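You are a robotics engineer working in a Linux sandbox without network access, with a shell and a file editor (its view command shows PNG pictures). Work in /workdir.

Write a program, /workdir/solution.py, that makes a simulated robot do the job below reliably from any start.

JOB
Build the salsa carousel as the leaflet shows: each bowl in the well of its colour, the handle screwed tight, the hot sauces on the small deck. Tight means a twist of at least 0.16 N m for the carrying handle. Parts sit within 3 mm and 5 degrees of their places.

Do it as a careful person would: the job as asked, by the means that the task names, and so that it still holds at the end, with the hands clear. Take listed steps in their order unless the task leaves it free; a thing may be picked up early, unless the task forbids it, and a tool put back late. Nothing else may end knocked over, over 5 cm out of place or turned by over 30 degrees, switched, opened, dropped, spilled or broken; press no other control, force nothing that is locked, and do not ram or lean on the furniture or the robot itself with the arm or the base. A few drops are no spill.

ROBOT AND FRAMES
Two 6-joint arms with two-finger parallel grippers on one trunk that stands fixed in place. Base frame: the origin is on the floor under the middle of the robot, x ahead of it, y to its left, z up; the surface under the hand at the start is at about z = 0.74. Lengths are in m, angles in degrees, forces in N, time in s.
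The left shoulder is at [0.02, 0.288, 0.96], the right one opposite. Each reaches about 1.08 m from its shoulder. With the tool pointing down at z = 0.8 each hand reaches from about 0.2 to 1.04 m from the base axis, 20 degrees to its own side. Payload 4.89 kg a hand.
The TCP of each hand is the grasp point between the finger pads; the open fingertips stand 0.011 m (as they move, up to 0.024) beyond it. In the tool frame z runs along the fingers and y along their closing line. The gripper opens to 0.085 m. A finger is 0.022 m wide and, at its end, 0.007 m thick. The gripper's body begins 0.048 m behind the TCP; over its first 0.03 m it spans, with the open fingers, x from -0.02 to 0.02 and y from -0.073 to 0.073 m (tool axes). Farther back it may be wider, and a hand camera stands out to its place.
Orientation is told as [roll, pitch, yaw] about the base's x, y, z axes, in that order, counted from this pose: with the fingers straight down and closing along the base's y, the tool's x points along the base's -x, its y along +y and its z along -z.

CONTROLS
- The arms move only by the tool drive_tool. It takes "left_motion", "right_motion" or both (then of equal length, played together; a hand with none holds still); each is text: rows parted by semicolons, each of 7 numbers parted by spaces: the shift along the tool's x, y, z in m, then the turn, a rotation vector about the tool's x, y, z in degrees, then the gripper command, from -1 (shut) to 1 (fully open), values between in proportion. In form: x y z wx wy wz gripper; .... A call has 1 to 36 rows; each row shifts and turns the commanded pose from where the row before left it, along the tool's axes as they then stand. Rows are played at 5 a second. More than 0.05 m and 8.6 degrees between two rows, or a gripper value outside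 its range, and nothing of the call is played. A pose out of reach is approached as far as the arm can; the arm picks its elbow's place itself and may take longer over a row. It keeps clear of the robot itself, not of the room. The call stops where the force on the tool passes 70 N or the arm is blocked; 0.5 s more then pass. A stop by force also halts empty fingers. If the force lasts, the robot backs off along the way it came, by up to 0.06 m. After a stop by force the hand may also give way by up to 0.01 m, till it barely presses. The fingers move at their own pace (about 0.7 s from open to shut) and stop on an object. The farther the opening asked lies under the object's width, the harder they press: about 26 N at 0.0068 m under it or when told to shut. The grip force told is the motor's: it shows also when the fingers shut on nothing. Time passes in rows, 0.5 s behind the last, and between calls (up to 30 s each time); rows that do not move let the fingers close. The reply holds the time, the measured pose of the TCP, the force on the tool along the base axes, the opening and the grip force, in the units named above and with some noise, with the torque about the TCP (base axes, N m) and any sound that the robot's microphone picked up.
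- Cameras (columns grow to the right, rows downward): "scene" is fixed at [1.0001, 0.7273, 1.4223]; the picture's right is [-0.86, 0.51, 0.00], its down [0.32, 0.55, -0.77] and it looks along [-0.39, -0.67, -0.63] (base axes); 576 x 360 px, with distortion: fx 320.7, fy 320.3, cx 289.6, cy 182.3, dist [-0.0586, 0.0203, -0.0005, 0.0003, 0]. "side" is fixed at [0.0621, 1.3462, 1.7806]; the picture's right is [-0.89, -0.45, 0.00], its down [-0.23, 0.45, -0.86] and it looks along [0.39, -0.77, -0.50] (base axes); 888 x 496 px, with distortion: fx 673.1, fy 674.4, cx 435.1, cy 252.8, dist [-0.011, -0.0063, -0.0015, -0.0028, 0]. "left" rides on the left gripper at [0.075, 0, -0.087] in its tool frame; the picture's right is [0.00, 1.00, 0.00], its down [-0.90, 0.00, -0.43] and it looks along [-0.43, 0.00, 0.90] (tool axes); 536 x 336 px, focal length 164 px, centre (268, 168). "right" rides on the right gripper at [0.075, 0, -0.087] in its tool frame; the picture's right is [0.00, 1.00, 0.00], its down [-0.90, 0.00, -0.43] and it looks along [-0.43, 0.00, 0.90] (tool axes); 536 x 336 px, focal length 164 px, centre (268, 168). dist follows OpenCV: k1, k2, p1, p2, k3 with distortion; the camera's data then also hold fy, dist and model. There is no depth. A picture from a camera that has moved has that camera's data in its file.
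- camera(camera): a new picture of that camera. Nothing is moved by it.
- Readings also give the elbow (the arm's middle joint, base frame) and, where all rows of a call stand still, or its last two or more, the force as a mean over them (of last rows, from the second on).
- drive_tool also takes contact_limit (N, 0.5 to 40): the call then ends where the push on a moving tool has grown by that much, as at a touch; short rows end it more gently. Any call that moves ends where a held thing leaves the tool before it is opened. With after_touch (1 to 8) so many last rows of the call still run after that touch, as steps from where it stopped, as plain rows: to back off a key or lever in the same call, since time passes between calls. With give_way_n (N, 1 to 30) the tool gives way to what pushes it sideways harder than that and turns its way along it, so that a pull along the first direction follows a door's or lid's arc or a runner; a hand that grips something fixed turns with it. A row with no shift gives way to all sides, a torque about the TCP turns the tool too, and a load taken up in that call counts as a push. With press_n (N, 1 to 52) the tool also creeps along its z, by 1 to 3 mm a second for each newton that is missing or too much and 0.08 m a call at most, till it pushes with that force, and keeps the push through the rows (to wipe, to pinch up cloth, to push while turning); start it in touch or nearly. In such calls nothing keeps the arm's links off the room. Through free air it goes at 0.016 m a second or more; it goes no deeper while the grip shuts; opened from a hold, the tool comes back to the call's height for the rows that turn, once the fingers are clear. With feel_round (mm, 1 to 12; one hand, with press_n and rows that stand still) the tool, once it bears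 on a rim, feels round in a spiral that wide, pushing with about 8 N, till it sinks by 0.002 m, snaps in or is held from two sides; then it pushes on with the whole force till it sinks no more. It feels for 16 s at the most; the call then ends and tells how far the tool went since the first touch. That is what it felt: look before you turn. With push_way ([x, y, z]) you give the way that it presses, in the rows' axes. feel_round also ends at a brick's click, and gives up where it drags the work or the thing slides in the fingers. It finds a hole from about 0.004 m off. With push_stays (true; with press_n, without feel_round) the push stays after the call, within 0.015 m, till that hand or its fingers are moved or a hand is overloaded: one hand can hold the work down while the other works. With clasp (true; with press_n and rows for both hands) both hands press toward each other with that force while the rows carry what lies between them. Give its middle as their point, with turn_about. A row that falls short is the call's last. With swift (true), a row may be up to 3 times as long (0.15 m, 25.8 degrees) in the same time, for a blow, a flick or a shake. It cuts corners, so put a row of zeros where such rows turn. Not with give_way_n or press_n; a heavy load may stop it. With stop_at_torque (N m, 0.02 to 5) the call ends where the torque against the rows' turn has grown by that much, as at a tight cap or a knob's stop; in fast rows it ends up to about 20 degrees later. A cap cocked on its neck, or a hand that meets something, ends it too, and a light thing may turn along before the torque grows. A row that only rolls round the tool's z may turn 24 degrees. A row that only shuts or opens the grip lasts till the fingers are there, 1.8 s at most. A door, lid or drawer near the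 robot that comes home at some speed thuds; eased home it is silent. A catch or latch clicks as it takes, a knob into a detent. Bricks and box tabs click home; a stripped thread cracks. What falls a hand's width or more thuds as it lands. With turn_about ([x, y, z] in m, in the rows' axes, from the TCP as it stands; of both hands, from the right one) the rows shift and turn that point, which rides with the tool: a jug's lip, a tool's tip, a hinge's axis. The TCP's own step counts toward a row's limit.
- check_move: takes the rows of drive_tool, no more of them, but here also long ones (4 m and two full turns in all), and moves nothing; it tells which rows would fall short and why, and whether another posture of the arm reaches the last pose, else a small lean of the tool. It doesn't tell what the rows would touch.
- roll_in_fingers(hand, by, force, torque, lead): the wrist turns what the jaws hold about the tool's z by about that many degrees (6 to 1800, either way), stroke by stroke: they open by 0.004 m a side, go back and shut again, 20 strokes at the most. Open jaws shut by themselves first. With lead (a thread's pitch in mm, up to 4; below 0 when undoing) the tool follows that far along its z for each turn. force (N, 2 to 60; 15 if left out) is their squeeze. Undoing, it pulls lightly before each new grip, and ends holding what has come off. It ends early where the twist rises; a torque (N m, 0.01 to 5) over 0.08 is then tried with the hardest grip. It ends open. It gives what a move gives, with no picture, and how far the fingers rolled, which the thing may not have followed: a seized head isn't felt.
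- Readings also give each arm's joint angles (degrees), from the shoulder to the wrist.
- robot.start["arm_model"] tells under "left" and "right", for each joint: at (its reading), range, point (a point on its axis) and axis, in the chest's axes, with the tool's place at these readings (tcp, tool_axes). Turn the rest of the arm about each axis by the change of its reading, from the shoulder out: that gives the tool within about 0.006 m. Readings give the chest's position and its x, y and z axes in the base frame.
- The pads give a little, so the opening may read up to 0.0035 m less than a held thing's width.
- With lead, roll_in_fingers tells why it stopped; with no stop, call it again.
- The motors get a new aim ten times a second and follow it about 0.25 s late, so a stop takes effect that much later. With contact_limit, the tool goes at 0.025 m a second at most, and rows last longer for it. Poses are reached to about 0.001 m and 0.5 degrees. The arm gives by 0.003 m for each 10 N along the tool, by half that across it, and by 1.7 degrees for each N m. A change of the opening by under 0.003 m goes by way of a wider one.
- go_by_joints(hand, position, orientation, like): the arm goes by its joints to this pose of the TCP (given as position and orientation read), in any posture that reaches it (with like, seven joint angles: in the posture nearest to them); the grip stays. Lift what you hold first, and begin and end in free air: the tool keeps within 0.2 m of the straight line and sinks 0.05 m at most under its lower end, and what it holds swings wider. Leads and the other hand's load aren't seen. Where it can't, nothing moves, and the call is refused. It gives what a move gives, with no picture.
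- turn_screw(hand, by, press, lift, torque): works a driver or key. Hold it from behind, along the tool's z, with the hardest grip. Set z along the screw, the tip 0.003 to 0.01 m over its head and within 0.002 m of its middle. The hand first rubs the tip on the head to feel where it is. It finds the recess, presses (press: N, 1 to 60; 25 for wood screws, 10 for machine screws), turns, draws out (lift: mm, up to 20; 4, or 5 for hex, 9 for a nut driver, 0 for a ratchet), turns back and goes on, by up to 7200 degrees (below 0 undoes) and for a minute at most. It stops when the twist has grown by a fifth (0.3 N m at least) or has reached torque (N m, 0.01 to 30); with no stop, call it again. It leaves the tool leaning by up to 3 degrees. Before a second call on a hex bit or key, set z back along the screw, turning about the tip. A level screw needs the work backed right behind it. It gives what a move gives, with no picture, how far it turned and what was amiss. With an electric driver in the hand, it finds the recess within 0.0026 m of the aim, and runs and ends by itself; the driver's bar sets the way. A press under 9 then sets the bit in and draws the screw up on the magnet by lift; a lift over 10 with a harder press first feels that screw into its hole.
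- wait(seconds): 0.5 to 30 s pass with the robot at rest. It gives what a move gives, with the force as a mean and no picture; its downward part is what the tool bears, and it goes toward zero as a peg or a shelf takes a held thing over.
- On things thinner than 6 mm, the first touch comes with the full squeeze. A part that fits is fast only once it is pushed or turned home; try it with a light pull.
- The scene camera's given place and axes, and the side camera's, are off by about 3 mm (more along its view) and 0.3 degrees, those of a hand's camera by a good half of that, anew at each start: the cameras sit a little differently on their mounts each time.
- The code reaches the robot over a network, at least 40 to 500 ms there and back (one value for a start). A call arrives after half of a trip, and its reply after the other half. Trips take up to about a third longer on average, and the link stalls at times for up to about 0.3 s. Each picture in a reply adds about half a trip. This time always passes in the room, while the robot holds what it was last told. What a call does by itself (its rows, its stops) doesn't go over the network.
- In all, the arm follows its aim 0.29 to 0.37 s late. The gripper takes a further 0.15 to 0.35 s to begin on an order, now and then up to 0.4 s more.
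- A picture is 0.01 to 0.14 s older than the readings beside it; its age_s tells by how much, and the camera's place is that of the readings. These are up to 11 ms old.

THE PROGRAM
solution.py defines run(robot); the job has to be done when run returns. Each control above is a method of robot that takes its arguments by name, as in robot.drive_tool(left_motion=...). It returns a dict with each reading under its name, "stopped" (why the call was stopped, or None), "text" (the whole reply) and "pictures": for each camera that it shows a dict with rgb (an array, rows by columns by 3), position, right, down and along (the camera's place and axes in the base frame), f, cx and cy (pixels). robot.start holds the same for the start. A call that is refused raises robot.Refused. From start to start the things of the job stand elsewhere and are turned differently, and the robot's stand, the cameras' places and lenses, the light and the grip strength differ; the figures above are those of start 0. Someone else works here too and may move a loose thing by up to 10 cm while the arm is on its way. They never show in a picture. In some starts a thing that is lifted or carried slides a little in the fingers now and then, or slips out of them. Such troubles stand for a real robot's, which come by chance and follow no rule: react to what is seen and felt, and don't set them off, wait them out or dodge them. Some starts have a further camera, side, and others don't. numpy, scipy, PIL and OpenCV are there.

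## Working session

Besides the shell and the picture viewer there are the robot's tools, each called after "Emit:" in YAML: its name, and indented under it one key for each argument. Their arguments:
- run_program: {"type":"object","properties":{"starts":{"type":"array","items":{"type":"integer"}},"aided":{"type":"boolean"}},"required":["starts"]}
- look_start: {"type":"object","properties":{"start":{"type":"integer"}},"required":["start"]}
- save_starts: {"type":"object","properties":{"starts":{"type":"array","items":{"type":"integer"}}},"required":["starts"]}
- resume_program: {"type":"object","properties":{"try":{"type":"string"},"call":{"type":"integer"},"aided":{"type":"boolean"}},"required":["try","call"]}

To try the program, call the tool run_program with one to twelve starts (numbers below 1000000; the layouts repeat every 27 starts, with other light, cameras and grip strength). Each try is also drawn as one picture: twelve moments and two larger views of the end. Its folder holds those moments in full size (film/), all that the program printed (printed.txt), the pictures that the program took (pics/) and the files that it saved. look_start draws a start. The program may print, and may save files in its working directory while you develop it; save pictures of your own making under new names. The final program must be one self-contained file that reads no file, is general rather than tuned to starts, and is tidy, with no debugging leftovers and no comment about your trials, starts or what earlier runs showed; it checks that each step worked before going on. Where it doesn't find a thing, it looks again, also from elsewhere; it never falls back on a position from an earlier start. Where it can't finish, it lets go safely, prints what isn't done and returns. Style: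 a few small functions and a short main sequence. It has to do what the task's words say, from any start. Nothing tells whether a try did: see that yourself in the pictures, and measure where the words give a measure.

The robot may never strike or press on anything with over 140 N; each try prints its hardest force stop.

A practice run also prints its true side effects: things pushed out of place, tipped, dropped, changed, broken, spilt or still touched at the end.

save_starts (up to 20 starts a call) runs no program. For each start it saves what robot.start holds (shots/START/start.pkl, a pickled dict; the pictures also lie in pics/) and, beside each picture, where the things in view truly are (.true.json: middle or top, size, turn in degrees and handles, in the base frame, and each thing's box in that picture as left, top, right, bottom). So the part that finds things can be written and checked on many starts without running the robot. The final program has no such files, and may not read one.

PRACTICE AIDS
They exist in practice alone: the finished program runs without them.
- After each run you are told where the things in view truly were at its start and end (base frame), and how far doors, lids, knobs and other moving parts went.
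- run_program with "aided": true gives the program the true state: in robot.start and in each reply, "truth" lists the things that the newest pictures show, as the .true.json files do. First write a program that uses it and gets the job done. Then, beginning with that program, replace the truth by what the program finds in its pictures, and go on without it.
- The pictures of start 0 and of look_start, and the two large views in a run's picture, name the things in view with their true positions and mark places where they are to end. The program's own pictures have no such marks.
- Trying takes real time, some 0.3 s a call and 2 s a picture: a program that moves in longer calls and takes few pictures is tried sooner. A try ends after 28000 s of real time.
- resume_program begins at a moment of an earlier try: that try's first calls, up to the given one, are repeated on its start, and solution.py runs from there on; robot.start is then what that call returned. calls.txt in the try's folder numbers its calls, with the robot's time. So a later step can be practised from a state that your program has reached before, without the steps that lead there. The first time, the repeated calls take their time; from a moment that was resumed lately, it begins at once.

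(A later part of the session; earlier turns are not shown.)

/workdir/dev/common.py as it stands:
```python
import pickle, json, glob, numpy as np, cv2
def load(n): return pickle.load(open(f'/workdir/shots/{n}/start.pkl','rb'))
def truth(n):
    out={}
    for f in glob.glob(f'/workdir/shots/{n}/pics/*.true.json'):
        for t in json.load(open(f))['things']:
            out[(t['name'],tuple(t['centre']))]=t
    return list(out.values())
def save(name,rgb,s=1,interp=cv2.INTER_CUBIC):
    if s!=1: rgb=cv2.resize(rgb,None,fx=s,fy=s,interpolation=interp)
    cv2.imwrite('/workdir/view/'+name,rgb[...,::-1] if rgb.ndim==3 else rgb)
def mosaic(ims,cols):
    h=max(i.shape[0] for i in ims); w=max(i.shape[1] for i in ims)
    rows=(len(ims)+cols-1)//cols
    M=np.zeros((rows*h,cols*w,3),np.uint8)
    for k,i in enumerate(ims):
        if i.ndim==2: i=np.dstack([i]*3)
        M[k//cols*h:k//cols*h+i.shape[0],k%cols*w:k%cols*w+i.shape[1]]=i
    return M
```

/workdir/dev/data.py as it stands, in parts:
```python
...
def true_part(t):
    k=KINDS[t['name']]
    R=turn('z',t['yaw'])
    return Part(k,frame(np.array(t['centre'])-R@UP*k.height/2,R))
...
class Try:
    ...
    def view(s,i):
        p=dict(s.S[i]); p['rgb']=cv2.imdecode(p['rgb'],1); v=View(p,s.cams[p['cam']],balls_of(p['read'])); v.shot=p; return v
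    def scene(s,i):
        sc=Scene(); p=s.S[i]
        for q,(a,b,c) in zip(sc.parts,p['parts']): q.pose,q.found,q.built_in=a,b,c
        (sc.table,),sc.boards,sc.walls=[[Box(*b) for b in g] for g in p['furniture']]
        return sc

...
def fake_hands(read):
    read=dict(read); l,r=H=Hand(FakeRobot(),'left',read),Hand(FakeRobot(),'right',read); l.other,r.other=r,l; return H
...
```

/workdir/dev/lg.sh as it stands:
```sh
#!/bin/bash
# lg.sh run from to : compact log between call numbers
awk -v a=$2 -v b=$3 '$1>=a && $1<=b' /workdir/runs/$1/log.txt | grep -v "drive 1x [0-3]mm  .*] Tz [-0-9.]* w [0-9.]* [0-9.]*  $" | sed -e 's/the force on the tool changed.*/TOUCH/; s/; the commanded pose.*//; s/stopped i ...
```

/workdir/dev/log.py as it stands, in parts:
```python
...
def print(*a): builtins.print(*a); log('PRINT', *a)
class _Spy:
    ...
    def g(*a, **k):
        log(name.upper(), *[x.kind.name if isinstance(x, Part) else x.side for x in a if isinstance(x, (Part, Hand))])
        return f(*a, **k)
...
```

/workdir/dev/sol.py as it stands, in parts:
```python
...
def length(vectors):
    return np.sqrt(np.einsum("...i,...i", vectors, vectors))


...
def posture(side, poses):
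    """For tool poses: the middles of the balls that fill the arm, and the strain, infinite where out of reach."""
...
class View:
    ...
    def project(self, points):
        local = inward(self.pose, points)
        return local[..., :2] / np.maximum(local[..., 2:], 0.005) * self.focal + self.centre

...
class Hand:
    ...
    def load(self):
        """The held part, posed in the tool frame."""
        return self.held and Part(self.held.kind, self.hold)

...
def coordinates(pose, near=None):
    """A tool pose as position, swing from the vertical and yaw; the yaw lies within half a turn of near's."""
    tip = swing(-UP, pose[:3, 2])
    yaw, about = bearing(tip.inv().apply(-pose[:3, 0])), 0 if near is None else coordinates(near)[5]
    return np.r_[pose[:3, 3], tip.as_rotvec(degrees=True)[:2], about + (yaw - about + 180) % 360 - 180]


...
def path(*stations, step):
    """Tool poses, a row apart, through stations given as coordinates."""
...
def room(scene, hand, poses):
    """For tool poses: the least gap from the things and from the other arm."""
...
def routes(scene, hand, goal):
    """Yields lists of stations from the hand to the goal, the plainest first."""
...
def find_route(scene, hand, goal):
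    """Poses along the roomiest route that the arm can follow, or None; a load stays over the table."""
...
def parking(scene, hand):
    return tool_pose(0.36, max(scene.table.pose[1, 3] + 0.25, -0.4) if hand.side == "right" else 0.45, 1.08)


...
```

View /workdir/runs/016_start82/film.png

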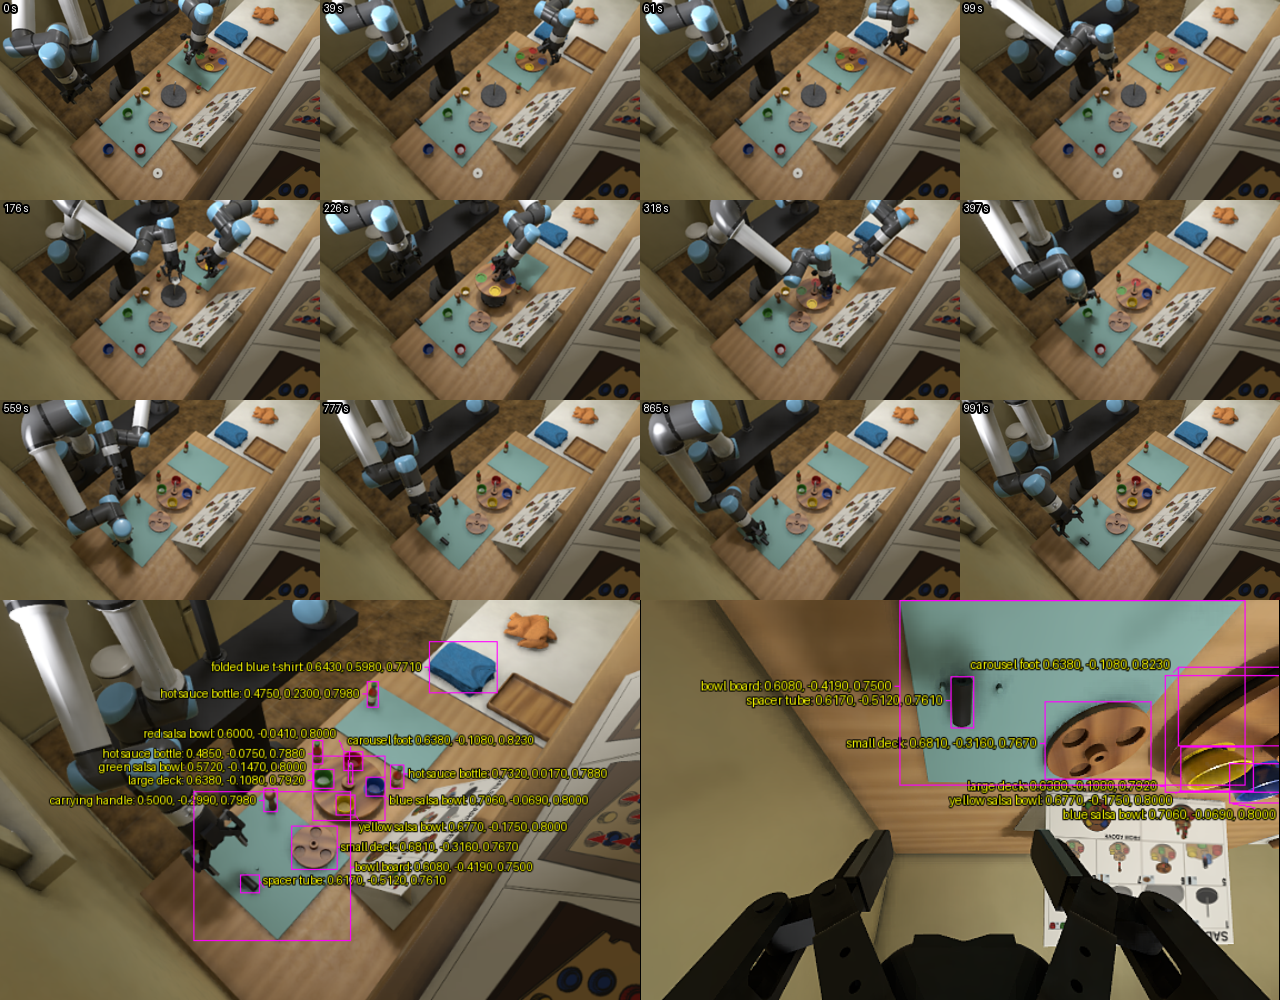

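```bash
cd /workdir && W=230 dev/lg.sh 016_start82 297 345 "picture"; cat dev/show.py; cat dev/data.py; python3 -c "
import json;d=json.load(open('shots/1/pics/'+sorted(__import__('os').listdir('shots/1/pics'))[-1]));print(d)" | cut -c1-1500; ls shots/1/pics
```

```text
 297 506 fit large deck [ 637.8 -108.4 773.9] lean 0.0 TRUE err [-0.2 -0.4 -0.1] tilt 0 moved [-0.1 -0.1 -0. ] sup 0.64 2 views
 297 506 fit red bowl [598.9 -41. 782. ] lean 0.0 TRUE err [-1.1 0. 0.1] tilt 0 moved [-0.3 -0.4 -0. ] sup 0.59 2 views
 297 506 fit red bowl [599.7 -40.3 781.2] lean 1.9 TRUE err [-0.7 0.3 -0.6] tilt 0 moved [ 0.5 0.3 -0.7] sup 0.58 2 views
 297 506 LOCATE
 297 506 LOCATE
 297 506 PICK_UP spacer tube
 297 506 APPROACH spacer tube
 297 506 RECOVER
 301 512 SET_ASIDE spacer tube
 301 512 PICK_UP spacer tube
 301 512 APPROACH spacer tube
 301 512 PICK_UP spacer tube
 301 512 APPROACH spacer tube
 301 512 PICK_UP spacer tube
 301 512 APPROACH spacer tube
 301 512 PICK_UP spacer tube
 301 512 APPROACH spacer tube
 301 512 PICK_UP spacer tube
 301 512 APPROACH spacer tube
 303 517 l drive 16x 496mm [ 360.8 451.8 1080.2] [0. 0. 0.] F [ 0.1 -0.4 0.7] Tz 0.0 w 0.085 0.1 
 305 521 r drive 14x 529mm [ 405.7 -531.5 950.6] [-0.1 15.1 -2.7] F [-0.3 -0.3 0.6] Tz -0.01 w 0.0852 0.1 
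 306 521 fit spacer tube [ 439. -532.3 750.7] lean 89.6 TRUE err [-0.8 -0.3 -0.2] tilt 90 moved [-0.4 0.3 0. ] sup 0.67 1 views
 307 528 r drive 30x 147mm cl4 [ 405.3 -532.7 806.8] [-0.3 15.6 -2.2] F [-0.3 0.1 1.3] Tz 0.04 w 0.0403 0.0 
 308 528 fit spacer tube [ 439.2 -533.1 750.7] lean 89.6 TRUE err [-0.6 -0.9 -0.2] tilt 90 moved [ 0.2 -0.8 -0. ] sup 0.63 1 views
 310 532 r drive 8x 35mm cl4 [ 405.9 -530.9 769.1] [ 0. 15.4 -3. ] F [ 0.1 -0.1 0. ] Tz -0.02 w 0.0403 0.0 
 312 536 r drive 5x 20mm [ 405.1 -530.3 789.1] [ 0. 15.4 -2.5] F [-0.1 -0.1 -0.1] Tz -0.02 w 0.0224 25.8 
 313 538 r drive 9x 166mm [ 406. -528.3 956.2] [ 0. 15.4 -2.5] F [0. 1.2 0.1] Tz 0.04 w 0.0224 25.7 
 313 538 SET_DOWN right
 315 541 r drive 9x 203mm [ 608.4 -507.3 953.9] [ 0. 15.4 -0.1] F [-0.2 -0.4 -0.5] Tz -0.01 w 0.0224 25.7 
 315 541 INSPECT left
 317 547 l drive 21x 838mm [ 609.9 -341. 973. ] [-49.6 0. 30. ] F [-0.2 0.2 0.6] Tz 0.03 w 0.085 0.0 
 318 547 TRUE new place spacer tube [0.617, -0.507, 0.936] tilt 89
 320 550 l drive 7x 121mm [ 492.4 -349.7 1005.6] [-50.4 0.3 59.9] F [-0.1 -0.7 -0.1] Tz 0.02 w 0.085 0.0 
 322 550 fit spacer tube [ 641.7 -507.8 935.7] lean 88.8 TRUE err [-0.1 -0.8 0.2] tilt 89 moved [0.3 0.6 0.2] sup 0.72 3 views
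 322 550 fit large deck [ 637.6 -107.9 773.9] lean 0.0 TRUE err [-0.4 0.1 -0.1] tilt 0 moved [-0.3 0.4 -0. ] sup 0.62 1 views
 322 550 INSERT right
 324 559 r drive 32x 158mm cl4 [ 607.3 -506. 795.5] [-0.1 14.1 -0.2] F [ 0. 0.3 -0.1] Tz -0.01 w 0.0224 26.0 
 325 560 r drive 3x 10mm cl4 [ 607.9 -505.6 787.6] [-0.1 14.1 -0.2] F [0.9 0.1 1.3] Tz -0.01 w 0.0224 26.2 3: TOUCH
 326 562 r drive 3x 10mm cl4 [ 607.5 -505.3 787.2] [ 0. 14. -0.1] F [-0.1 0.7 0. ] Tz 0.0 w 0.0224 25.6 2: TOUCH
 327 580 r drive 2x 0mm {'press_n': 8, 'feel_round': 3, 'push_way': [-0.24192189559966767, -0.0, 0.9702957262759964]} [ 606.7 -506.1 778.8] [ 0.1 14.5 1.7] F [1.3 0.2 1. ] Tz -0.02 w 0.0219 26.0 2: it sank and bears again, or is h
 328 581 r drive 1x 2mm cl4 [ 606.7 -506.1 778.8] [ 0. 14.6 1.7] F [ 0.6 -0.4 2.5] Tz -0.01 w 0.0219 26.0 
 330 584 r drive 5x 45mm [ 606.5 -506.3 822.3] [ 0. 14.6 1.7] F [-0.3 -0.1 0.2] Tz -0.01 w 0.0384 0.0 
 331 587 r drive 7x 128mm [ 607. -506.4 950.8] [ 0. 14.5 1.7] F [-0.2 0.8 0.5] Tz -0.02 w 0.0384 0.0 
 332 587 TRUE new place spacer tube [0.617, -0.511, 0.761] tilt 90
 332 587 TRUE new place small deck [0.681, -0.316, 0.767] tilt 0
 332 587 TRUE new place carrying handle [0.5, -0.298, 0.798] tilt 0
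 332 587 TRUE new place bowl board [0.608, -0.419, 0.75] tilt 0
 333 587 fit large deck [ 637.6 -108.3 773.9] lean 0.1 TRUE err [-0.3 -0.3 -0.1] tilt 0 moved [ 0.1 -0.3 -0. ] sup 0.63 1 views
 333 587 fit spacer tube [ 640.3 -511.2 761.8] lean 90.0 TRUE err [-1.5 -0.8 0.8] tilt 90 moved [-1. -5.2 -0. ] sup 0.67 2 views
 333 587 fit spacer tube [ 640.9 -511.2 761. ] lean 91.7 TRUE err [-0.9 -1.2 -0.8] tilt 90 moved [-0.5 -5.2 -0.8] sup 0.69 2 views
 333 587 LOCATE
 333 587 PICK_UP spacer tube
 333 587 APPROACH spacer tube
 335 593 l drive 21x 814mm [ 358.5 449.6 1079.1] [-0.3 -0.3 0.1] F [-0.4 -0.1 0.3] Tz -0.02 w 0.085 0.0 
 337 595 r drive 6x 12mm [ 595.3 -512.1 949. ] [ 0.1 -30.1 1.6] F [-0.8 -0.2 -1.3] Tz 0.01 w 0.0853 0.1 
 338 595 fit small deck [ 681. -316.1 750. ] lean 0.0 TRUE err [-0. -0.1 0. ] tilt 0 moved [ -3.7 -18.6 -0. ] sup 0.74 1 views
 338 595 fit spacer tube [ 641. -511.5 761.8] lean 90.0 TRUE err [-0.8 -1.2 0.8] tilt 90 moved [ 0.7 -0.3 -0. ] sup 0.69 1 views
 339 602 r drive 28x 136mm cl4 [ 597. -512.5 813. ] [ 0. -30. 1.7] F [-0.6 -0.1 0.7] Tz -0.01 w 0.0402 0.0 
 340 602 fit spacer tube [ 640.7 -511.3 761.8] lean 90.0 TRUE err [-1.1 -1.3 0.8] tilt 90 moved [-0.3 0.1 -0. ] sup 0.75 1 views
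 341 605 r drive 7x 35mm cl4 [ 596.2 -513.1 784.7] [ -0.2 -30.1 1.8] F [0. 0.2 0.2] Tz 0.01 w 0.0402 0.1 7: TOUCH
 341 605 PRINT Trying again: the hand met something on its way to the spacer tube.
 341 605 RECOVER
 344 610 r drive 9x 165mm [ 596.7 -513.6 948.4] [ -0.1 -30.1 1.7] F [-0.3 0.1 0.7] Tz 0.02 w 0.0402 0.2 
 345 612 LOCATE
 345 612 INSPECT right
import sys
from data import *
# show.py out.png run:idx,idx ... 
ims=[]
for a in sys.argv[2:]:
    r,ii=a.split(':'); T=Try(r)
    for i in map(int,ii.split(',')):
        v=T.view(i); sc=T.scene(i)
        im=draw(v,sc.others(),1.5); cv2.putText(im,f'{r}:{i}',(5,20),0,.6,(0,255,0),2); ims.append(im)
save(sys.argv[1],mosaic(ims,2))
from common import *
import sol
from sol import *
np.set_printoptions(suppress=True,precision=2,linewidth=170)
KINDS={'carousel foot':FOOT,'bearing ring':RING,'large deck':LARGE_DECK,'spacer tube':SPACER,'small deck':SMALL_DECK,'carrying handle':HANDLE,'hot sauce bottle':BOTTLE,**{c+' salsa bowl':k for c,k in BOWLS.items()}}
def tool_pose(r,side): return frame(r[side+'_position'],turn('xyz',r[side+'_orientation'])@FINGERS_DOWN)
def balls_of(r):
    out=[]
    for side in('left','right'):
        T=tool_pose(r,side); b=hand_balls(r[side+'_width'])
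        out+= [np.c_[outward(T,b[:,:3]),b[:,3]],np.insert(posture(side,T)[0],3,.045,axis=1)]
    return np.concatenate(out)
def old_views(*runs,cal=True,sel=slice(None)):
    S=sum([pickle.load(open(f'/workdir/runs/{r}/shots.pkl','rb')) for r in runs],[])
    S=[s for s in S if s['cam'] in('left','right')]
    S=S[sel]
    for s in S:
        if s['rgb'].ndim<3: s['rgb']=cv2.imdecode(s['rgb'],1)
    cams={c:Camera() for c in('left','right')}
    V=[View(s,cams[s['cam']],balls_of(s['read'])) for s in S]
    for v,s in zip(V,S): v.shot=s
    for c in cams.values(): c.table_colour=np.array([160,115,70.])
    if cal: calibrate(list(cams.values()),V,Box(next(Mosaic(V).peaks([frame(UP*TABLE)],table_pattern)),1))
    return V,cams
def true_part(t):
    k=KINDS[t['name']]
    R=turn('z',t['yaw'])
    return Part(k,frame(np.array(t['centre'])-R@UP*k.height/2,R))
def draw(view,parts,scale=3,box=None,others=(),colour=(255,0,255)):
    im=cv2.resize(view.rgb,None,fx=scale,fy=scale,interpolation=cv2.INTER_CUBIC)
    for p in parts:
        pts=outward(p.pose,edges(p,view.eye)[0]); s=view.shows(pts)&~hidden(pts,view.eye,[*parts,*others])
        for q in view.project(pts[s]): cv2.circle(im,tuple(np.int32(((q+.5)*scale-.5)*16).tolist()),16,colour,-1,cv2.LINE_AA,4)
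    if box is not None:
        c,r=box; q=(view.project(c)+.5)*scale; h=r*view.focal/max(inward(view.pose,c)[2],.03)*scale
        M=np.array([[150/h,0,150-q[0]*150/h],[0,150/h,150-q[1]*150/h]]); im=cv2.warpAffine(im,M,(300,300),flags=cv2.INTER_LINEAR)
    return im
def corner(n):
    T={t['name']:t for t in truth(n%27)}
    if 'bowl board' not in T: return np.nan,np.nan
    return T['bowl board']['centre'][0]-.21,T['bowl board']['centre'][1]-.33
def balance(cams,V):
    for c in cams.values():
        a=np.concatenate([np.float32(v.rgb[::4,::4][v.worth[::4,::4]>.3]) for v in V if v.camera is c]); a=a[(a[:,0]>1.15*a[:,1])&(a[:,1]>1.15*a[:,2])]
        c.table_colour=np.median(a[a.sum(1)>np.percentile(a.sum(1),30)],0)

class Try:
    def __init__(s,name):
        s.S=pickle.load(open(glob.glob(f'/workdir/runs/{name}/shots.pkl')[0],'rb')); s.cams={k:Camera(*v) for k,v in s.S[-1]['mounts'].items()}
    def view(s,i):
        p=dict(s.S[i]); p['rgb']=cv2.imdecode(p['rgb'],1); v=View(p,s.cams[p['cam']],balls_of(p['read'])); v.shot=p; return v
    def scene(s,i):
        sc=Scene(); p=s.S[i]
        for q,(a,b,c) in zip(sc.parts,p['parts']): q.pose,q.found,q.built_in=a,b,c
        (sc.table,),sc.boards,sc.walls=[[Box(*b) for b in g] for g in p['furniture']]
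        return sc

class FakeRobot:
    class Refused(Exception): pass
    def check_move(s,**k): return {'text':'ok'}
def fake_hands(read):
    read=dict(read); l,r=H=Hand(FakeRobot(),'left',read),Hand(FakeRobot(),'right',read); l.other,r.other=r,l; return H
def put(h,pose):
    h.readings[h.side+'_position']=pose[:3,3]; h.readings[h.side+'_orientation']=Rotation.from_matrix(pose[:3,:3]@FINGERS_DOWN).as_euler('xyz',degrees=True)
{'time_s': 0.0, 'things': [{'name': 'carousel foot', 'centre': [0.638, -0.108, 0.823], 'size': [0.16, 0.16, 0.167], 'yaw': -89.0, 'tilt': 0, 'foot_top_z': [0.74, 0.907], 'box': [423, 208, 480, 274]}, {'name': 'bearing ring', 'centre': [0.862, -0.517, 0.745], 'size': [0.05, 0.05, 0.01], 'yaw': -39.0, 'tilt': 0, 'foot_top_z': [0.74, 0.75], 'box': [450, 182, 464, 191]}, {'name': 'large deck', 'centre': [0.654, 0.286, 0.768], 'size': [0.22, 0.22, 0.036], 'yaw': -112.0, 'tilt': 0, 'foot_top_z': [0.75, 0.786], 'box': [318, 296, 408, 355]}, {'name': 'spacer tube', 'centre': [0.415, -0.531, 0.751], 'size': [0.024, 0.024, 0.05], 'yaw': 87.0, 'tilt': 90, 'foot_top_z': [0.735, 0.767], 'box': [571, 211, 590, 223]}, {'name': 'small deck', 'centre': [0.685, -0.297, 0.767], 'size': [0.13, 0.13, 0.034], 'yaw': -146.0, 'tilt': 0, 'foot_top_z': [0.75, 0.784], 'box': [449, 211, 492, 235]}, {'name': 'red salsa bowl', 'centre': [0.716, -0.489, 0.768], 'size': [0.058, 0.057, 0.036], 'yaw': -54.0, 'tilt': 0, 'foot_top_z': [0.75, 0.786], 'box': [483, 185, 500, 201]}, {'name': 'green salsa bowl', 'centre': [0.516, -0.384, 0.768], 'size': [0.058, 0.057, 0.036], 'yaw': -5.0, 'tilt': 0, 'foot_top_z': [0.75, 0.786], 'box': [525, 213, 542, 231]}, {'name': 'yellow salsa bowl', 'centre': [0.49, -0.205, 0.758], 'size': [0.058, 0.057, 0.036], 'yaw': 45.0, 'tilt': 0, 'foot_top_z':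 [0.74, 0.776], 'box': [503, 244, 524, 263]}, {'name': 'blue salsa bowl', 'centre': [0.585, -0.599, 0.758], 'size': [0.058, 0.057, 0
000_left.json
000_left.png
000_left.true.json
000_right.json
000_right.png
000_right.true.json
000_scene.json
000_scene.png
000_scene.true.json
000_side.json
000_side.png
000_side.true.json
```

```bash
cd /workdir/dev && export OMP_NUM_THREADS=1 OPENBLAS_NUM_THREADS=1 && cat common.py | head -40; cat > t13.py <<'E'
from data import *
ims=[]
for r in ['016_start82','016_start84','016_start86','016_start89','016_start90','016_start93']:
    T=Try(r); 
    tr={t['name']:t for s in T.S[:30] for t in s['truth'] or []}
    c=np.array(tr['bowl board']['centre']); print(r,tr['bowl board'],tr.get('deck board'))
    n=len(T.S)
    idx=[i for i in range(n) if r!='016_start82' or i<78]
    N=420; tot=np.zeros((N,N,3));w=np.zeros((N,N))+1e-6
    P=np.stack(np.meshgrid(np.linspace(-.21,.21,N),np.linspace(-.21,.21,N),indexing='ij'),-1); P=np.concatenate([P+c[:2],np.full((N,N,1),.755)],-1)
    for i in idx:
        v=T.view(i); q=np.float32(v.project(P)); ww=cv2.remap(v.worth,q,None,1)/length(P-v.eye)**4
        tot+=cv2.remap(v.rgb,q,None,1)*ww[...,None]; w+=ww
    ims.append(np.uint8(tot/w[...,None]))
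save('a.png',mosaic(ims,3))
E
python3 t13.py
```

```text
import pickle, json, glob, numpy as np, cv2
def load(n): return pickle.load(open(f'/workdir/shots/{n}/start.pkl','rb'))
def truth(n):
    out={}
    for f in glob.glob(f'/workdir/shots/{n}/pics/*.true.json'):
        for t in json.load(open(f))['things']:
            out[(t['name'],tuple(t['centre']))]=t
    return list(out.values())
def save(name,rgb,s=1,interp=cv2.INTER_CUBIC):
    if s!=1: rgb=cv2.resize(rgb,None,fx=s,fy=s,interpolation=interp)
    cv2.imwrite('/workdir/view/'+name,rgb[...,::-1] if rgb.ndim==3 else rgb)
def mosaic(ims,cols):
    h=max(i.shape[0] for i in ims); w=max(i.shape[1] for i in ims)
    rows=(len(ims)+cols-1)//cols
    M=np.zeros((rows*h,cols*w,3),np.uint8)
    for k,i in enumerate(ims):
        if i.ndim==2: i=np.dstack([i]*3)
        M[k//cols*h:k//cols*h+i.shape[0],k%cols*w:k%cols*w+i.shape[1]]=i
    return M
016_start82 {'name': 'bowl board', 'centre': [0.613, -0.4, 0.75], 'size': [0.3, 0.34, 0.021], 'yaw': -90.0, 'tilt': 0, 'foot_top_z': [0.74, 0.761]} {'name': 'deck board', 'centre': [0.613, 0.19, 0.745], 'size': [0.26, 0.34, 0.01], 'yaw': -90.0, 'tilt': 0, 'foot_top_z': [0.74, 0.75]}
016_start84 {'name': 'bowl board', 'centre': [0.638, -0.319, 0.75], 'size': [0.3, 0.34, 0.021], 'yaw': -90.0, 'tilt': 0, 'foot_top_z': [0.74, 0.761]} {'name': 'deck board', 'centre': [0.663, 0.24, 0.745], 'size': [0.26, 0.34, 0.01], 'yaw': -90.0, 'tilt': 0, 'foot_top_z': [0.74, 0.75]}
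016_start86 {'name': 'bowl board', 'centre': [0.763, -0.35, 0.75], 'size': [0.3, 0.34, 0.021], 'yaw': -90.0, 'tilt': 0, 'foot_top_z': [0.74, 0.761]} {'name': 'deck board', 'centre': [0.744, 0.259, 0.745], 'size': [0.26, 0.34, 0.01], 'yaw': -89.0, 'tilt': 0, 'foot_top_z': [0.74, 0.75]}
016_start89 {'name': 'bowl board', 'centre': [0.713, -0.4, 0.75], 'size': [0.3, 0.34, 0.021], 'yaw': -90.0, 'tilt': 0, 'foot_top_z': [0.74, 0.761]} {'name': 'deck board', 'centre': [0.713, 0.19, 0.745], 'size': [0.26, 0.34, 0.01], 'yaw': -90.0, 'tilt': 0, 'foot_top_z': [0.74, 0.75]}
016_start90 {'name': 'bowl board', 'centre': [0.713, -0.3, 0.75], 'size': [0.3, 0.34, 0.021], 'yaw': -90.0, 'tilt': 0, 'foot_top_z': [0.74, 0.761]} {'name': 'deck board', 'centre': [0.71, 0.299, 0.745], 'size': [0.26, 0.34, 0.01], 'yaw': -93.0, 'tilt': 0, 'foot_top_z': [0.74, 0.75]}
016_start93 {'name': 'bowl board', 'centre': [0.751, -0.254, 0.75], 'size': [0.3, 0.34, 0.021], 'yaw': -86.0, 'tilt': 0, 'foot_top_z': [0.74, 0.761]} {'name': 'deck board', 'centre': [0.763, 0.34, 0.745], 'size': [0.26, 0.34, 0.01], 'yaw': -90.0, 'tilt': 0, 'foot_top_z': [0.74, 0.75]}
```

View /workdir/view/a.png

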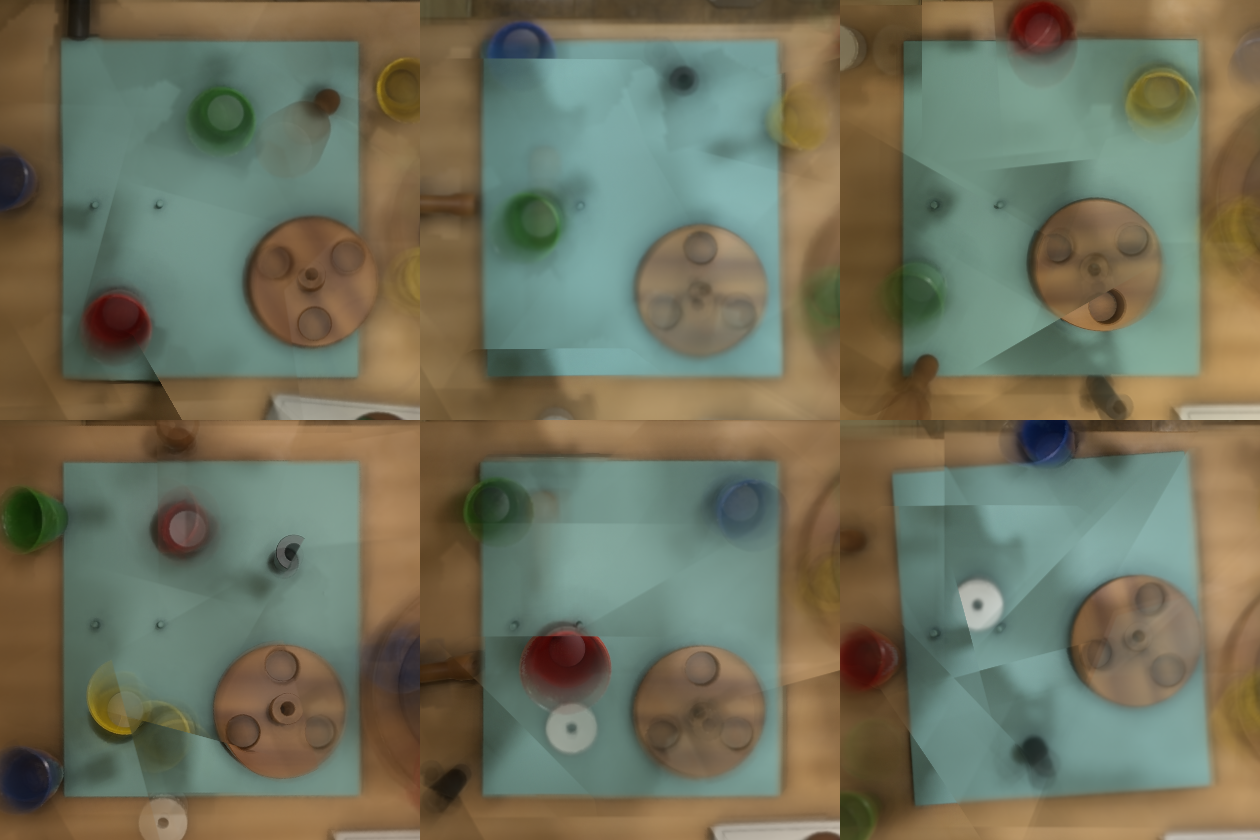

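```bash
cd /workdir && W=260 dev/lg.sh 016_start84 555 570 "fit"; echo; W=260 dev/lg.sh 016_start83 465 491 "fit"; echo;  W=260 dev/lg.sh 016_start102 484 591 "picture\|LOCATE\|INSPECT" | grep -v "fit small" | head -90
```

```text
 555 1042 picture 129 right
 555 1042 INSERT right
 557 1046 r drive 9x 44mm cl4 [763.2 -44. 938.3] [ -0.5 -15.6 150.2] F [ 0.4 0.8 -2. ] Tz -0.01 w 0.0296 31.6 
 559 1048 r drive 3x 10mm cl4 [762.3 -44.7 927.3] [ -0.5 -15.6 150.2] F [-0.3 -0.1 -1.2] Tz -0.01 w 0.0296 31.9 
 560 1049 r drive 2x 8mm cl4 [762.8 -44.4 921.3] [ -0.5 -15.5 150.2] F [-0.2 1. 0.9] Tz 0.0 w 0.0296 31.1 2: TOUCH
 562 1052 r drive 5x 45mm [763.2 -44.5 965.9] [ -0.6 -16. 150.2] F [ 0.1 -0.4 -0.2] Tz 0.0 w 0.0457 0.0 
 564 1053 picture 130 right
 564 1053 TRUE new place hot sauce bottle [0.761, -0.043, 0.913] tilt 0
 565 1053 picture 131 left
 565 1053 LOCATE
 565 1053 LOCATE
 565 1053 LOOK_OVER foot
 565 1053 PRINT Trying again: the right arm found no way out of the work.
 565 1053 RECOVER
 569 1058 LOCATE
 569 1058 LOOK_OVER foot
 569 1058 PRINT Trying again: the right arm found no way out of the work.
 569 1058 RECOVER

 466 914 r drive 10x 367mm [ 585.3 -118.2 1147.6] [ 30.8 -41.1 -11.9] F [0.2 0.7 0.7] Tz 0.0 w 0.0851 0.0 
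 467 914 picture 112 right
 467 914 TRUE new place hot sauce bottle [0.691, -0.013, 0.974] tilt 0
 469 916 r drive 4x 145mm [ 499.4 -12.8 1198. ] [ 0.3 -50.3 -0.5] F [ 0.6 -1.1 0.1] Tz -0.02 w 0.0851 0.0 
 470 916 picture 113 right
 471 916 picture 114 left
 471 916 INSERT left
 473 920 l drive 10x 47mm cl4 [695.1 -11.6 934.6] [ 0. 15.5 2. ] F [ 0.8 -0.5 -1.1] Tz -0.01 w 0.0293 21.2 
 479 926 l drive 3x 10mm cl4 [695.2 -11.7 923.3] [-0.3 15.2 2. ] F [ 0.1 -0.6 -1. ] Tz -0.01 w 0.0293 21.2 
 480 928 l drive 2x 8mm cl4 [695.1 -11.8 919.8] [-0.6 15.9 1.9] F [ 0.8 -0.5 -0.3] Tz -0.02 w 0.0293 21.8 2: TOUCH
 481 929 l drive 1x 4mm cl4 [694.9 -12.1 919.6] [-0.3 15.5 2. ] F [ 0.4 -0.3 -0.1] Tz -0.01 w 0.0293 21.8 1: TOUCH
 483 932 l drive 5x 45mm [695.7 -12.4 964.8] [-0.3 15.4 2. ] F [-0.7 -0.2 0.1] Tz 0.0 w 0.0457 0.0 
 485 933 picture 115 left
 485 933 TRUE new place hot sauce bottle [0.692, -0.012, 0.912] tilt 2
 486 933 picture 116 right
 486 933 LOCATE
 486 933 LOCATE
 486 933 PICK_UP hot sauce
 486 933 APPROACH hot sauce
 486 933 PRINT Trying again: the left arm found no way out of the work.
 486 933 RECOVER
 490 938 LOCATE
 490 938 PICK_UP hot sauce
 490 938 APPROACH hot sauce
 490 938 PRINT Trying again: the left arm found no way out of the work.
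 490 938 RECOVER

 484 917 fit hot sauce [540.4 62.9 863.9] lean 0.0 TRUE err [ 0.4 0.9 -0.1] tilt 2 moved [-0.7 1.4 -0. ] sup 0.64 2 views
 484 917 fit hot sauce [540.2 61.6 864.1] lean 1.4 TRUE err [0.3 0.7 0.1] tilt 2 moved [-0.9 0.1 0.1] sup 0.65 2 views
 484 917 PICK_UP hot sauce
 484 917 APPROACH hot sauce
 486 920 r drive 8x 310mm [ 359.3 -332.9 1079.4] [ 0.1 -0.3 -0.1] F [-0.3 1.2 0.3] Tz 0.03 w 0.0853 0.0 
 488 926 l drive 26x 591mm [597.2 528.2 943.7] [-0.5 65.4 78.5] F [-0.3 0.2 -1. ] Tz 0.02 w 0.0847 0.0 
 489 926 fit hot sauce [584.6 473.9 755.3] lean 90.2 TRUE err [-0.9 0.9 0.1] tilt 90 moved [-1.5 0.6 -0. ] sup 0.70 1 views
 490 933 l drive 30x 147mm cl4 [595.9 531.1 795.1] [-0.5 65.2 78.5] F [ 0.7 -0.3 0.3] Tz 0.0 w 0.0461 0.1 
 491 933 fit hot sauce [585.3 473.6 755.3] lean 90.2 TRUE err [-0.3 0.7 0.1] tilt 90 moved [ 0.8 -0.2 -0. ] sup 0.86 1 views
 494 937 l drive 7x 35mm cl4 [596.3 528.6 778.6] [-0.5 65.1 78.5] F [ 0.3 -0.8 -0.1] Tz -0.04 w 0.0461 0.0 6: TOUCH
 494 937 PRINT Trying again: the hand met something on its way to the hot sauce.
 494 937 RECOVER
 495 940 l drive 9x 165mm [596.5 528.8 944.7] [-0.5 65.1 78.5] F [0. 0.1 0.8] Tz 0.0 w 0.0461 0.1 
 500 945 l drive 6x 146mm [586.7 674.3 945.2] [ 0.5 35.3 90.3] F [ 0.2 -0.7 0.4] Tz 0.0 w 0.085 0.1 
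 503 949 l drive 8x 211mm [685.7 490.7 968.4] [ 31. -17.2 85. ] F [ 0.1 -0.4 -1.1] Tz 0.0 w 0.085 0.0 
 506 952 l drive 10x 127mm [562. 504.6 995.4] [-10.4 -17.2 61.7] F [ 0.4 0.7 -0.3] Tz 0.0 w 0.085 0.1 
 509 956 l drive 10x 137mm [477.8 608.3 974.2] [-45.8 -22.5 39.7] F [-0.8 -0.7 -0.4] Tz 0.03 w 0.085 0.0 
 510 956 search hot sauce [586.1 473.3 755.3] lean 90.3 TRUE err [0. 0.4 0.1] tilt 90
 510 956 PICK_UP hot sauce
 510 956 APPROACH hot sauce
 512 964 l drive 24x 146mm [596. 527.9 946.8] [ 0.2 -45.4 -100.8] F [0.8 0.4 0.3] Tz -0.04 w 0.085 0.1 
 513 964 fit hot sauce [585.3 473.6 755.3] lean 90.3 TRUE err [-0.3 0.7 0.1] tilt 90 moved [-0.8 0.3 -0. ] sup 0.79 1 views
 514 971 l drive 30x 146mm cl4 [595.2 526.2 802.5] [ -0.3 -45.3 -101.3] F [0.1 0.3 0.2] Tz -0.04 w 0.046 0.0 
 515 971 fit hot sauce [585.6 473.4 755.3] lean 90.2 TRUE err [-0.2 0.5 0.1] tilt 90 moved [ 0.3 -0.2 -0. ] sup 0.75 1 views
 517 974 l drive 8x 35mm cl4 [596.8 528.3 779.4] [ -0.3 -45.1 -100.8] F [ 0.5 -0.9 0.2] Tz -0.05 w 0.046 0.0 7: TOUCH
 517 974 PRINT Trying again: the hand met something on its way to the hot sauce.
 517 974 RECOVER
 518 977 l drive 9x 168mm [596.3 528.6 948.5] [ -0.3 -45.2 -100.8] F [-0.5 0. 0. ] Tz 0.01 w 0.046 0.1 
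 523 982 l drive 7x 45mm [622.6 531.3 984.1] [-19.3 -29.9 -54.4] F [ 0.1 -0.5 0.6] Tz -0.01 w 0.0854 0.1 
 526 987 l drive 18x 101mm [705.4 478.2 958.9] [17.6 9.7 31.3] F [ 0.9 -0.1 0. ] Tz 0.02 w 0.0854 0.1 
 529 991 l drive 11x 172mm [536.5 474.5 991.3] [ 0.1 -35. -0.2] F [-0.1 0. -0.3] Tz 0.0 w 0.0854 0.1 
 532 996 l drive 21x 155mm [670.9 545.6 963.8] [-30.6 -41.5 -78.1] F [0.1 0.9 0. ] Tz 0.01 w 0.0854 0.0 
 533 996 search hot sauce [585.6 473.5 754.5] lean 89.4 TRUE err [-0.2 0.6 0.1] tilt 90
 533 996 PICK_UP hot sauce
 533 996 APPROACH hot sauce
 535 1004 l drive 25x 79mm [596.2 528.8 944.2] [ 0. 64.7 78.9] F [ 0.2 -0.9 0.5] Tz 0.01 w 0.0846 0.1 
 536 1004 fit hot sauce [585.3 473.8 754.5] lean 89.4 TRUE err [-0.6 0.9 0.1] tilt 90 moved [-0.3 0.2 -0. ] sup 0.77 1 views
 537 1011 l drive 30x 148mm cl4 [597.1 528.9 794.5] [-0.1 64.7 78.7] F [0.3 0.8 0.1] Tz 0.0 w 0.0459 0.0 
 538 1011 fit hot sauce [585.1 473.9 754.5] lean 89.4 TRUE err [-0.6 1. 0.1] tilt 90 moved [-0.2 0.1 -0. ] sup 0.84 1 views
 540 1014 l drive 7x 34mm cl4 [595.5 530.3 777.1] [ 0.1 63.7 78.9] F [-0.2 0.3 0.6] Tz 0.01 w 0.0459 0.0 6: TOUCH
 540 1014 PRINT Trying again: the hand met something on its way to the hot sauce.
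 540 1014 RECOVER
 541 1016 l drive 9x 167mm [596. 532.4 944.7] [-0.3 64.4 78.7] F [ 0.2 -0.3 0. ] Tz 0.0 w 0.0459 0.1 
 546 1022 l drive 6x 143mm [584.5 675.9 946.2] [ 0.3 35. 90.2] F [ 0.3 -0.1 0. ] Tz 0.01 w 0.0853 0.0 
 549 1026 l drive 8x 213mm [686.4 490. 968. ] [ 31.2 -17. 85.2] F [-1. -0.5 -0.1] Tz 0.01 w 0.0853 0.0 
 552 1030 l drive 10x 128mm [563.4 501.9 995.8] [-10.4 -17. 61.5] F [-1. -0.8 -0.4] Tz -0.03 w 0.0853 0.0 
 555 1033 l drive 10x 141mm [477. 611.3 974.9] [-46.1 -22.7 39.9] F [ 0.2 0.4 -0.6] Tz -0.04 w 0.0853 0.0 
 556 1033 search hot sauce [586. 473.2 755.4] lean 90.2 TRUE err [-0.1 0.3 0.2] tilt 90
 556 1033 PICK_UP hot sauce
 556 1033 APPROACH hot sauce
 558 1038 l drive 13x 152mm [594.2 518.6 946.7] [ 0.1 15.1 79.3] F [ 0.8 -0.3 -0.7] Tz 0.01 w 0.0848 0.2 
 559 1038 fit hot sauce [585.4 473.5 755.4] lean 90.2 TRUE err [-0.2 0.6 0.2] tilt 90 moved [-0.5 0.3 -0. ] sup 0.73 1 views
 560 1045 l drive 29x 143mm cl4 [594.2 519.6 805.2] [ 0. 15.2 78.7] F [ 0.5 0.5 -0.3] Tz 0.0 w 0.046 0.1 
 561 1045 fit hot sauce [585.5 473.2 755.4] lean 90.2 TRUE err [-0.3 0.3 0.2] tilt 90 moved [ 0.1 -0.3 -0. ] sup 0.75 1 views
 562 1048 l drive 8x 36mm cl4 [594. 520.6 769.2] [ 0. 15.2 78.7] F [ 0.4 -0.6 -0.8] Tz 0.02 w 0.046 0.1 
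 564 1051 l drive 5x 20mm [594.7 519.4 789.2] [ 0. 15.1 78.7] F [ 0.6 -0.8 -1. ] Tz -0.02 w 0.0291 38.2 
 565 1054 l drive 9x 165mm [594.8 519.4 953.2] [ 0.1 15.1 78.7] F [-0.6 0.2 -1.3] Tz 0.03 w 0.0291 38.3 
 565 1054 SET_DOWN left
 567 1061 l drive 32x 781mm [574.8 -16.5 999.5] [ 1.1 -75.1 73. ] F [-0.6 0.5 -0.9] Tz 0.0 w 0.0291 38.2 
 569 1066 r drive 18x 571mm [ 710.1 -156.6 1204.6] [ 30.5 -41.4 78.2] F [ 0.4 0.1 -1.2] Tz -0.01 w 0.0853 0.0 
 570 1066 TRUE new place hot sauce bottle [0.579, -0.002, 0.999] tilt 1
 573 1072 r drive 22x 464mm [ 593.6 98.5 1132.2] [-30.9 -16.7 4.3] F [-0.5 -0.3 -0.3] Tz -0.02 w 0.0853 0.0 
 575 1072 fit hot sauce [579.8 -2.3 951.8] lean 0.2 TRUE err [ 0.6 -0.4 0.8] tilt 1 moved [0.6 0.9 0.2] sup 0.63 3 views
 575 1072 INSERT left
 577 1078 l drive 15x 71mm cl4 [571.9 -14.7 928.9] [ 0.9 -75.2 73.1] F [-1.3 0. -0.8] Tz 0.0 w 0.0291 38.7 
 579 1080 l drive 3x 10mm cl4 [570.7 -15.8 923.2] [ 2.1 -74.6 72.5] F [-0.8 0. -1.2] Tz -0.02 w 0.0291 38.4 3: TOUCH
 580 1081 l drive 3x 10mm cl4 [571.9 -16.3 922.2] [ 1.3 -75. 73.3] F [-0.5 -1.4 -0.8] Tz -0.01 w 0.0291 38.6 3: TOUCH
 581 1100 l drive 2x 0mm {'press_n': 8, 'feel_round': 3, 'push_way': [0.9659258262890684, -0.0058719140112297175, 0.2587524274932032]} [569.6 -18.8 911.8] [ -0.4 -75.5 75.5] F [-0.7 -2.1 6.2] Tz 0.01 w 0.0291 39.0 {'the left tool went since the first touch': [
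 582 1101 l drive 1x 2mm cl4 [569.6 -18.7 911.6] [ -1.1 -75.7 76.4] F [ 0.5 -3. 8.6] Tz -0.04 w 0.0291 38.9 
 584 1105 l drive 5x 45mm [570.2 -18. 952.8] [ 0. -75.3 75.9] F [-0.4 1.3 -0.5] Tz 0.02 w 0.0451 0.0 
 585 1106 l drive 3x 45mm [570.4 -18.1 997.3] [ 0.1 -75.3 75.8] F [0.2 0.1 0.4] Tz 0.0 w 0.0451 0.2 
 586 1106 TRUE new place hot sauce bottle [0.573, -0.004, 0.913] tilt 0
 587 1106 fit hot sauce [573.9 -3.3 864. ] lean 0.0 TRUE err [ 1. 0.7 -1. ] tilt 0 moved [0.4 0.2 0. ] sup 0.70 2 views
 587 1106 fit hot sauce [574.1 -4. 864.7] lean 0.5 TRUE err [ 0.8 -0.3 -0.3] tilt 0 moved [ 0.6 -0.4 0.8] sup 0.72 2 views
 587 1106 LOOK_OVER foot
 587 1106 PRINT Trying again: the right arm found no way out of the work.
 587 1106 RECOVER
 591 1111 LOOK_OVER foot
 591 1111 PRINT Trying again: the right arm found no way out of the work.
 591 1111 RECOVER
```

```bash
cd /workdir/dev && export OMP_NUM_THREADS=1 OPENBLAS_NUM_THREADS=1 && cat > t14.py <<'E'
from data import *
for r,i,side in (('016_start84',131,1),('016_start83',116,0),('016_start102',-1,1),('016_start102',-1,0)):
    T=Try(r); sc=T.scene(i); H=fake_hands(T.S[i]['read']); h=H[side]
    # the last part was set down after this picture
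    for t in T.S[i]['truth']:
        if 'bottle' in t['name']:
            p=min(sc.bottles,key=lambda p:length((p.middle-t['centre'])[:2])); p.pose=true_part(t).pose
    goal=parking(sc,h); print(r,h.side,coordinates(h.pose),room(sc,h,np.array([h.pose,goal])))
    for st in routes(sc,h,goal):
        P=path(*st,step=.02); s=posture(h.side,P)[1]; g=room(sc,h,P)
        print('  ',len(st),len(P),np.isfinite(s).all(),'%.4f'%g.min(),g.argmin(),end=';')
    print(find_route(sc,h,goal) is not None)
E
python3 t14.py; grep -n "check" ../runs/016_start8[34]/log.txt | tail -4 | cut -c1-600;  grep -n "check" ../runs/016_start83/log.txt | tail -4 | cut -c1-600
```

```text
016_start84 right [  0.76  -0.04   0.97   8.48  13.58 150.12] [0.03 0.11]
   2 28 True -0.0018 1;   3 49 True -0.0178 11;   3 49 False -0.0029 2;   4 34 False 0.0302 0;   3 31 True -0.0094 3;   5 44 False 0.0302 0;   4 39 False 0.0302 0;   3 32 True -0.0059 3;   5 49 False 0.0302 0;   4 44 False 0.0302 0;   3 33 True 0.0021 3;   5 54 False 0.0302 0;   2 29 False -0.0174 2;   3 57 False -0.0189 12;   3 57 False -0.0029 2;   4 36 False 0.0302 0;   3 35 False -0.0109 2;   5 48 False 0.0302 0;   4 41 False 0.0302 0;   3 36 False -0.0078 2;   5 53 False 0.0302 0;   4 46 False 0.0302 0;   3 37 False -0.0025 2;   5 58 False 0.0302 0;False
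016_start83 left [ 0.7  -0.01  0.96 -0.84 15.48  2.04] [0.03 0.28]
   2 30 True -0.0114 2;   3 33 True -0.0170 4;   3 33 True -0.0114 2;   4 36 False 0.0279 11;   3 32 True -0.0159 3;   5 37 False 0.0277 11;   4 41 False 0.0375 0;   3 34 True -0.0074 2;   5 42 False 0.0375 0;   4 46 False 0.0381 0;   3 35 True -0.0039 2;   5 47 False 0.0381 0;   2 47 False -0.0039 3;   3 77 False -0.0190 35;   3 77 False -0.0114 2;   4 54 False 0.0381 0;   3 48 False -0.0064 4;   5 59 False 0.0185 14;   4 59 False 0.0375 0;   3 48 False -0.0056 4;   5 64 False 0.0298 17;   4 64 False 0.0381 0;   3 48 False -0.0014 3;   5 69 False 0.0381 0;False
016_start102 right [  0.59   0.1    1.13 -30.06 -17.39  -0.25] [0.03 0.05]
   2 25 True -0.0671 9;   3 30 True -0.0643 15;   3 30 True -0.0795 9;   4 29 True -0.0614 10;   3 29 True -0.0641 9;   5 30 True -0.0614 10;   4 34 False -0.0575 13;   3 29 True -0.0479 6;   5 35 False -0.0575 13;   4 39 False -0.0155 15;   3 31 True -0.0592 9;   5 40 False -0.0155 15;   2 50 False -0.0725 18;   3 75 False -0.0643 60;   3 75 False -0.0795 9;   4 54 False -0.0642 18;   3 50 False -0.0648 8;   5 54 False -0.0563 8;   4 59 False -0.0613 18;   3 50 False -0.0609 8;   5 59 False -0.0525 20;   4 64 False -0.0223 22;   3 50 False -0.0568 8;   5 64 False -0.0030 23;False
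016_start102 left [  0.57  -0.02   1.    73.03 -18.34  75.88] [0.02 0.15]
   2 26 True -0.0654 7;   3 45 True -0.1106 18;   3 45 False -0.0714 11;   4 32 True -0.0912 9;   3 29 True -0.0450 5;   5 37 True -0.0912 9;   4 36 False -0.1091 11;   3 30 True -0.0597 5;   5 41 False -0.1091 11;   4 42 False -0.1126 11;   3 32 True -0.0828 12;   5 47 False -0.1126 11;   2 45 False -0.0669 14;   3 71 False -0.1106 44;   3 71 False -0.0714 11;   4 51 False -0.0907 13;   3 46 False -0.0449 7;   5 52 False -0.0892 9;   4 55 False -0.1149 15;   3 46 False -0.0608 7;   5 56 False -0.1175 12;   4 61 False -0.1081 12;   3 46 False -0.0817 15;   5 62 False -0.1110 11;False
../runs/016_start83/log.txt:16:  15    16   check {'stopped': None, 'text': 'every row is in reach', 'every row is in reach': '', 'pictures': {}}
../runs/016_start84/log.txt:16:  15    16   check {'stopped': None, 'text': 'every row is in reach', 'every row is in reach': '', 'pictures': {}}
16:  15    16   check {'stopped': None, 'text': 'every row is in reach', 'every row is in reach': '', 'pictures': {}}
```

```bash
cd /workdir/dev && export OMP_NUM_THREADS=1 OPENBLAS_NUM_THREADS=1 && awk '$1>=488 && $1<=494 || $1==517|| $1==516 ||$1==515' ../runs/016_start102/log.txt | cut -c1-500; ls ../runs/016_start102/film; python3 show.py a.png 016_start102:111,112,113,118
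```

```text
 488   926   l drive 26x 591mm  [597.2 528.2 943.7] [-0.5 65.4 78.5] F [-0.3  0.2 -1. ] Tz 0.02 w 0.0847 0.0  
 489   926   picture 111 left
 489   926     fit hot sauce       [584.6 473.9 755.3] lean 90.2 TRUE err [-0.9  0.9  0.1] tilt 90 moved [-1.5  0.6 -0. ] sup 0.70 1 views
 490   933   l drive 30x 147mm {'contact_limit': 4} [595.9 531.1 795.1] [-0.5 65.2 78.5] F [ 0.7 -0.3  0.3] Tz 0.0 w 0.0461 0.1  
 491   933   picture 112 left
 491   933     fit hot sauce       [585.3 473.6 755.3] lean 90.2 TRUE err [-0.3  0.7  0.1] tilt 90 moved [ 0.8 -0.2 -0. ] sup 0.86 1 views
 492   934   l drive 1x 2mm  [596.5 530.2 796.2] [ 0.5 64.9 78.9] F [-0.1  0.2  0.3] Tz -0.01 w 0.0461 0.1  
 493   935   l drive 1x 1mm  [596.5 528.5 796. ] [-0.5 65.2 78.5] F [ 0.8 -0.4  0.5] Tz -0.03 w 0.0461 0.1  
 494   937   l drive 7x 35mm {'contact_limit': 4} [596.3 528.6 778.6] [-0.5 65.1 78.5] F [ 0.3 -0.8 -0.1] Tz -0.04 w 0.0461 0.0 stopped in row 6 (left hand): the force on the tool changed by as much as was asked; the commanded pose now lies on the row's line, as far along as the tool got {'stopped in row 6 (left hand)': "the force on the tool changed by as much as was asked; the commanded pose now lies on the row's line, as far along as the tool got"}
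 494   937 PRINT Trying again: the hand met something on its way to the hot sauce.
 494   937 RECOVER
 515   971   picture 118 left
 515   971     fit hot sauce       [585.6 473.4 755.3] lean 90.2 TRUE err [-0.2  0.5  0.1] tilt 90 moved [ 0.3 -0.2 -0. ] sup 0.75 1 views
 516   972   l drive 1x 2mm  [596.3 526.9 801.4] [  -0.3  -45.3 -100.8] F [ 0.  -0.2 -0.2] Tz 0.02 w 0.046 0.1  
 517   974   l drive 8x 35mm {'contact_limit': 4} [596.8 528.3 779.4] [  -0.3  -45.1 -100.8] F [ 0.5 -0.9  0.2] Tz -0.05 w 0.046 0.0 stopped in row 7 (left hand): the force on the tool changed by as much as was asked; the commanded pose now lies on the row's line, as far along as the tool got {'stopped in row 7 (left hand)': "the force on the tool changed by as much as was asked; the commanded pose now lies on the row's line, as far along as the tool got"}
 517   974 PRINT Trying again: the hand met something on its way to the hot sauce.
 517   974 RECOVER
00_0s.png
01_36s.png
02_64s.png
03_130s.png
04_187s.png
05_240s.png
06_340s.png
07_426s.png
08_593s.png
09_909s.png
10_1011s.png
11_1158s.png
```

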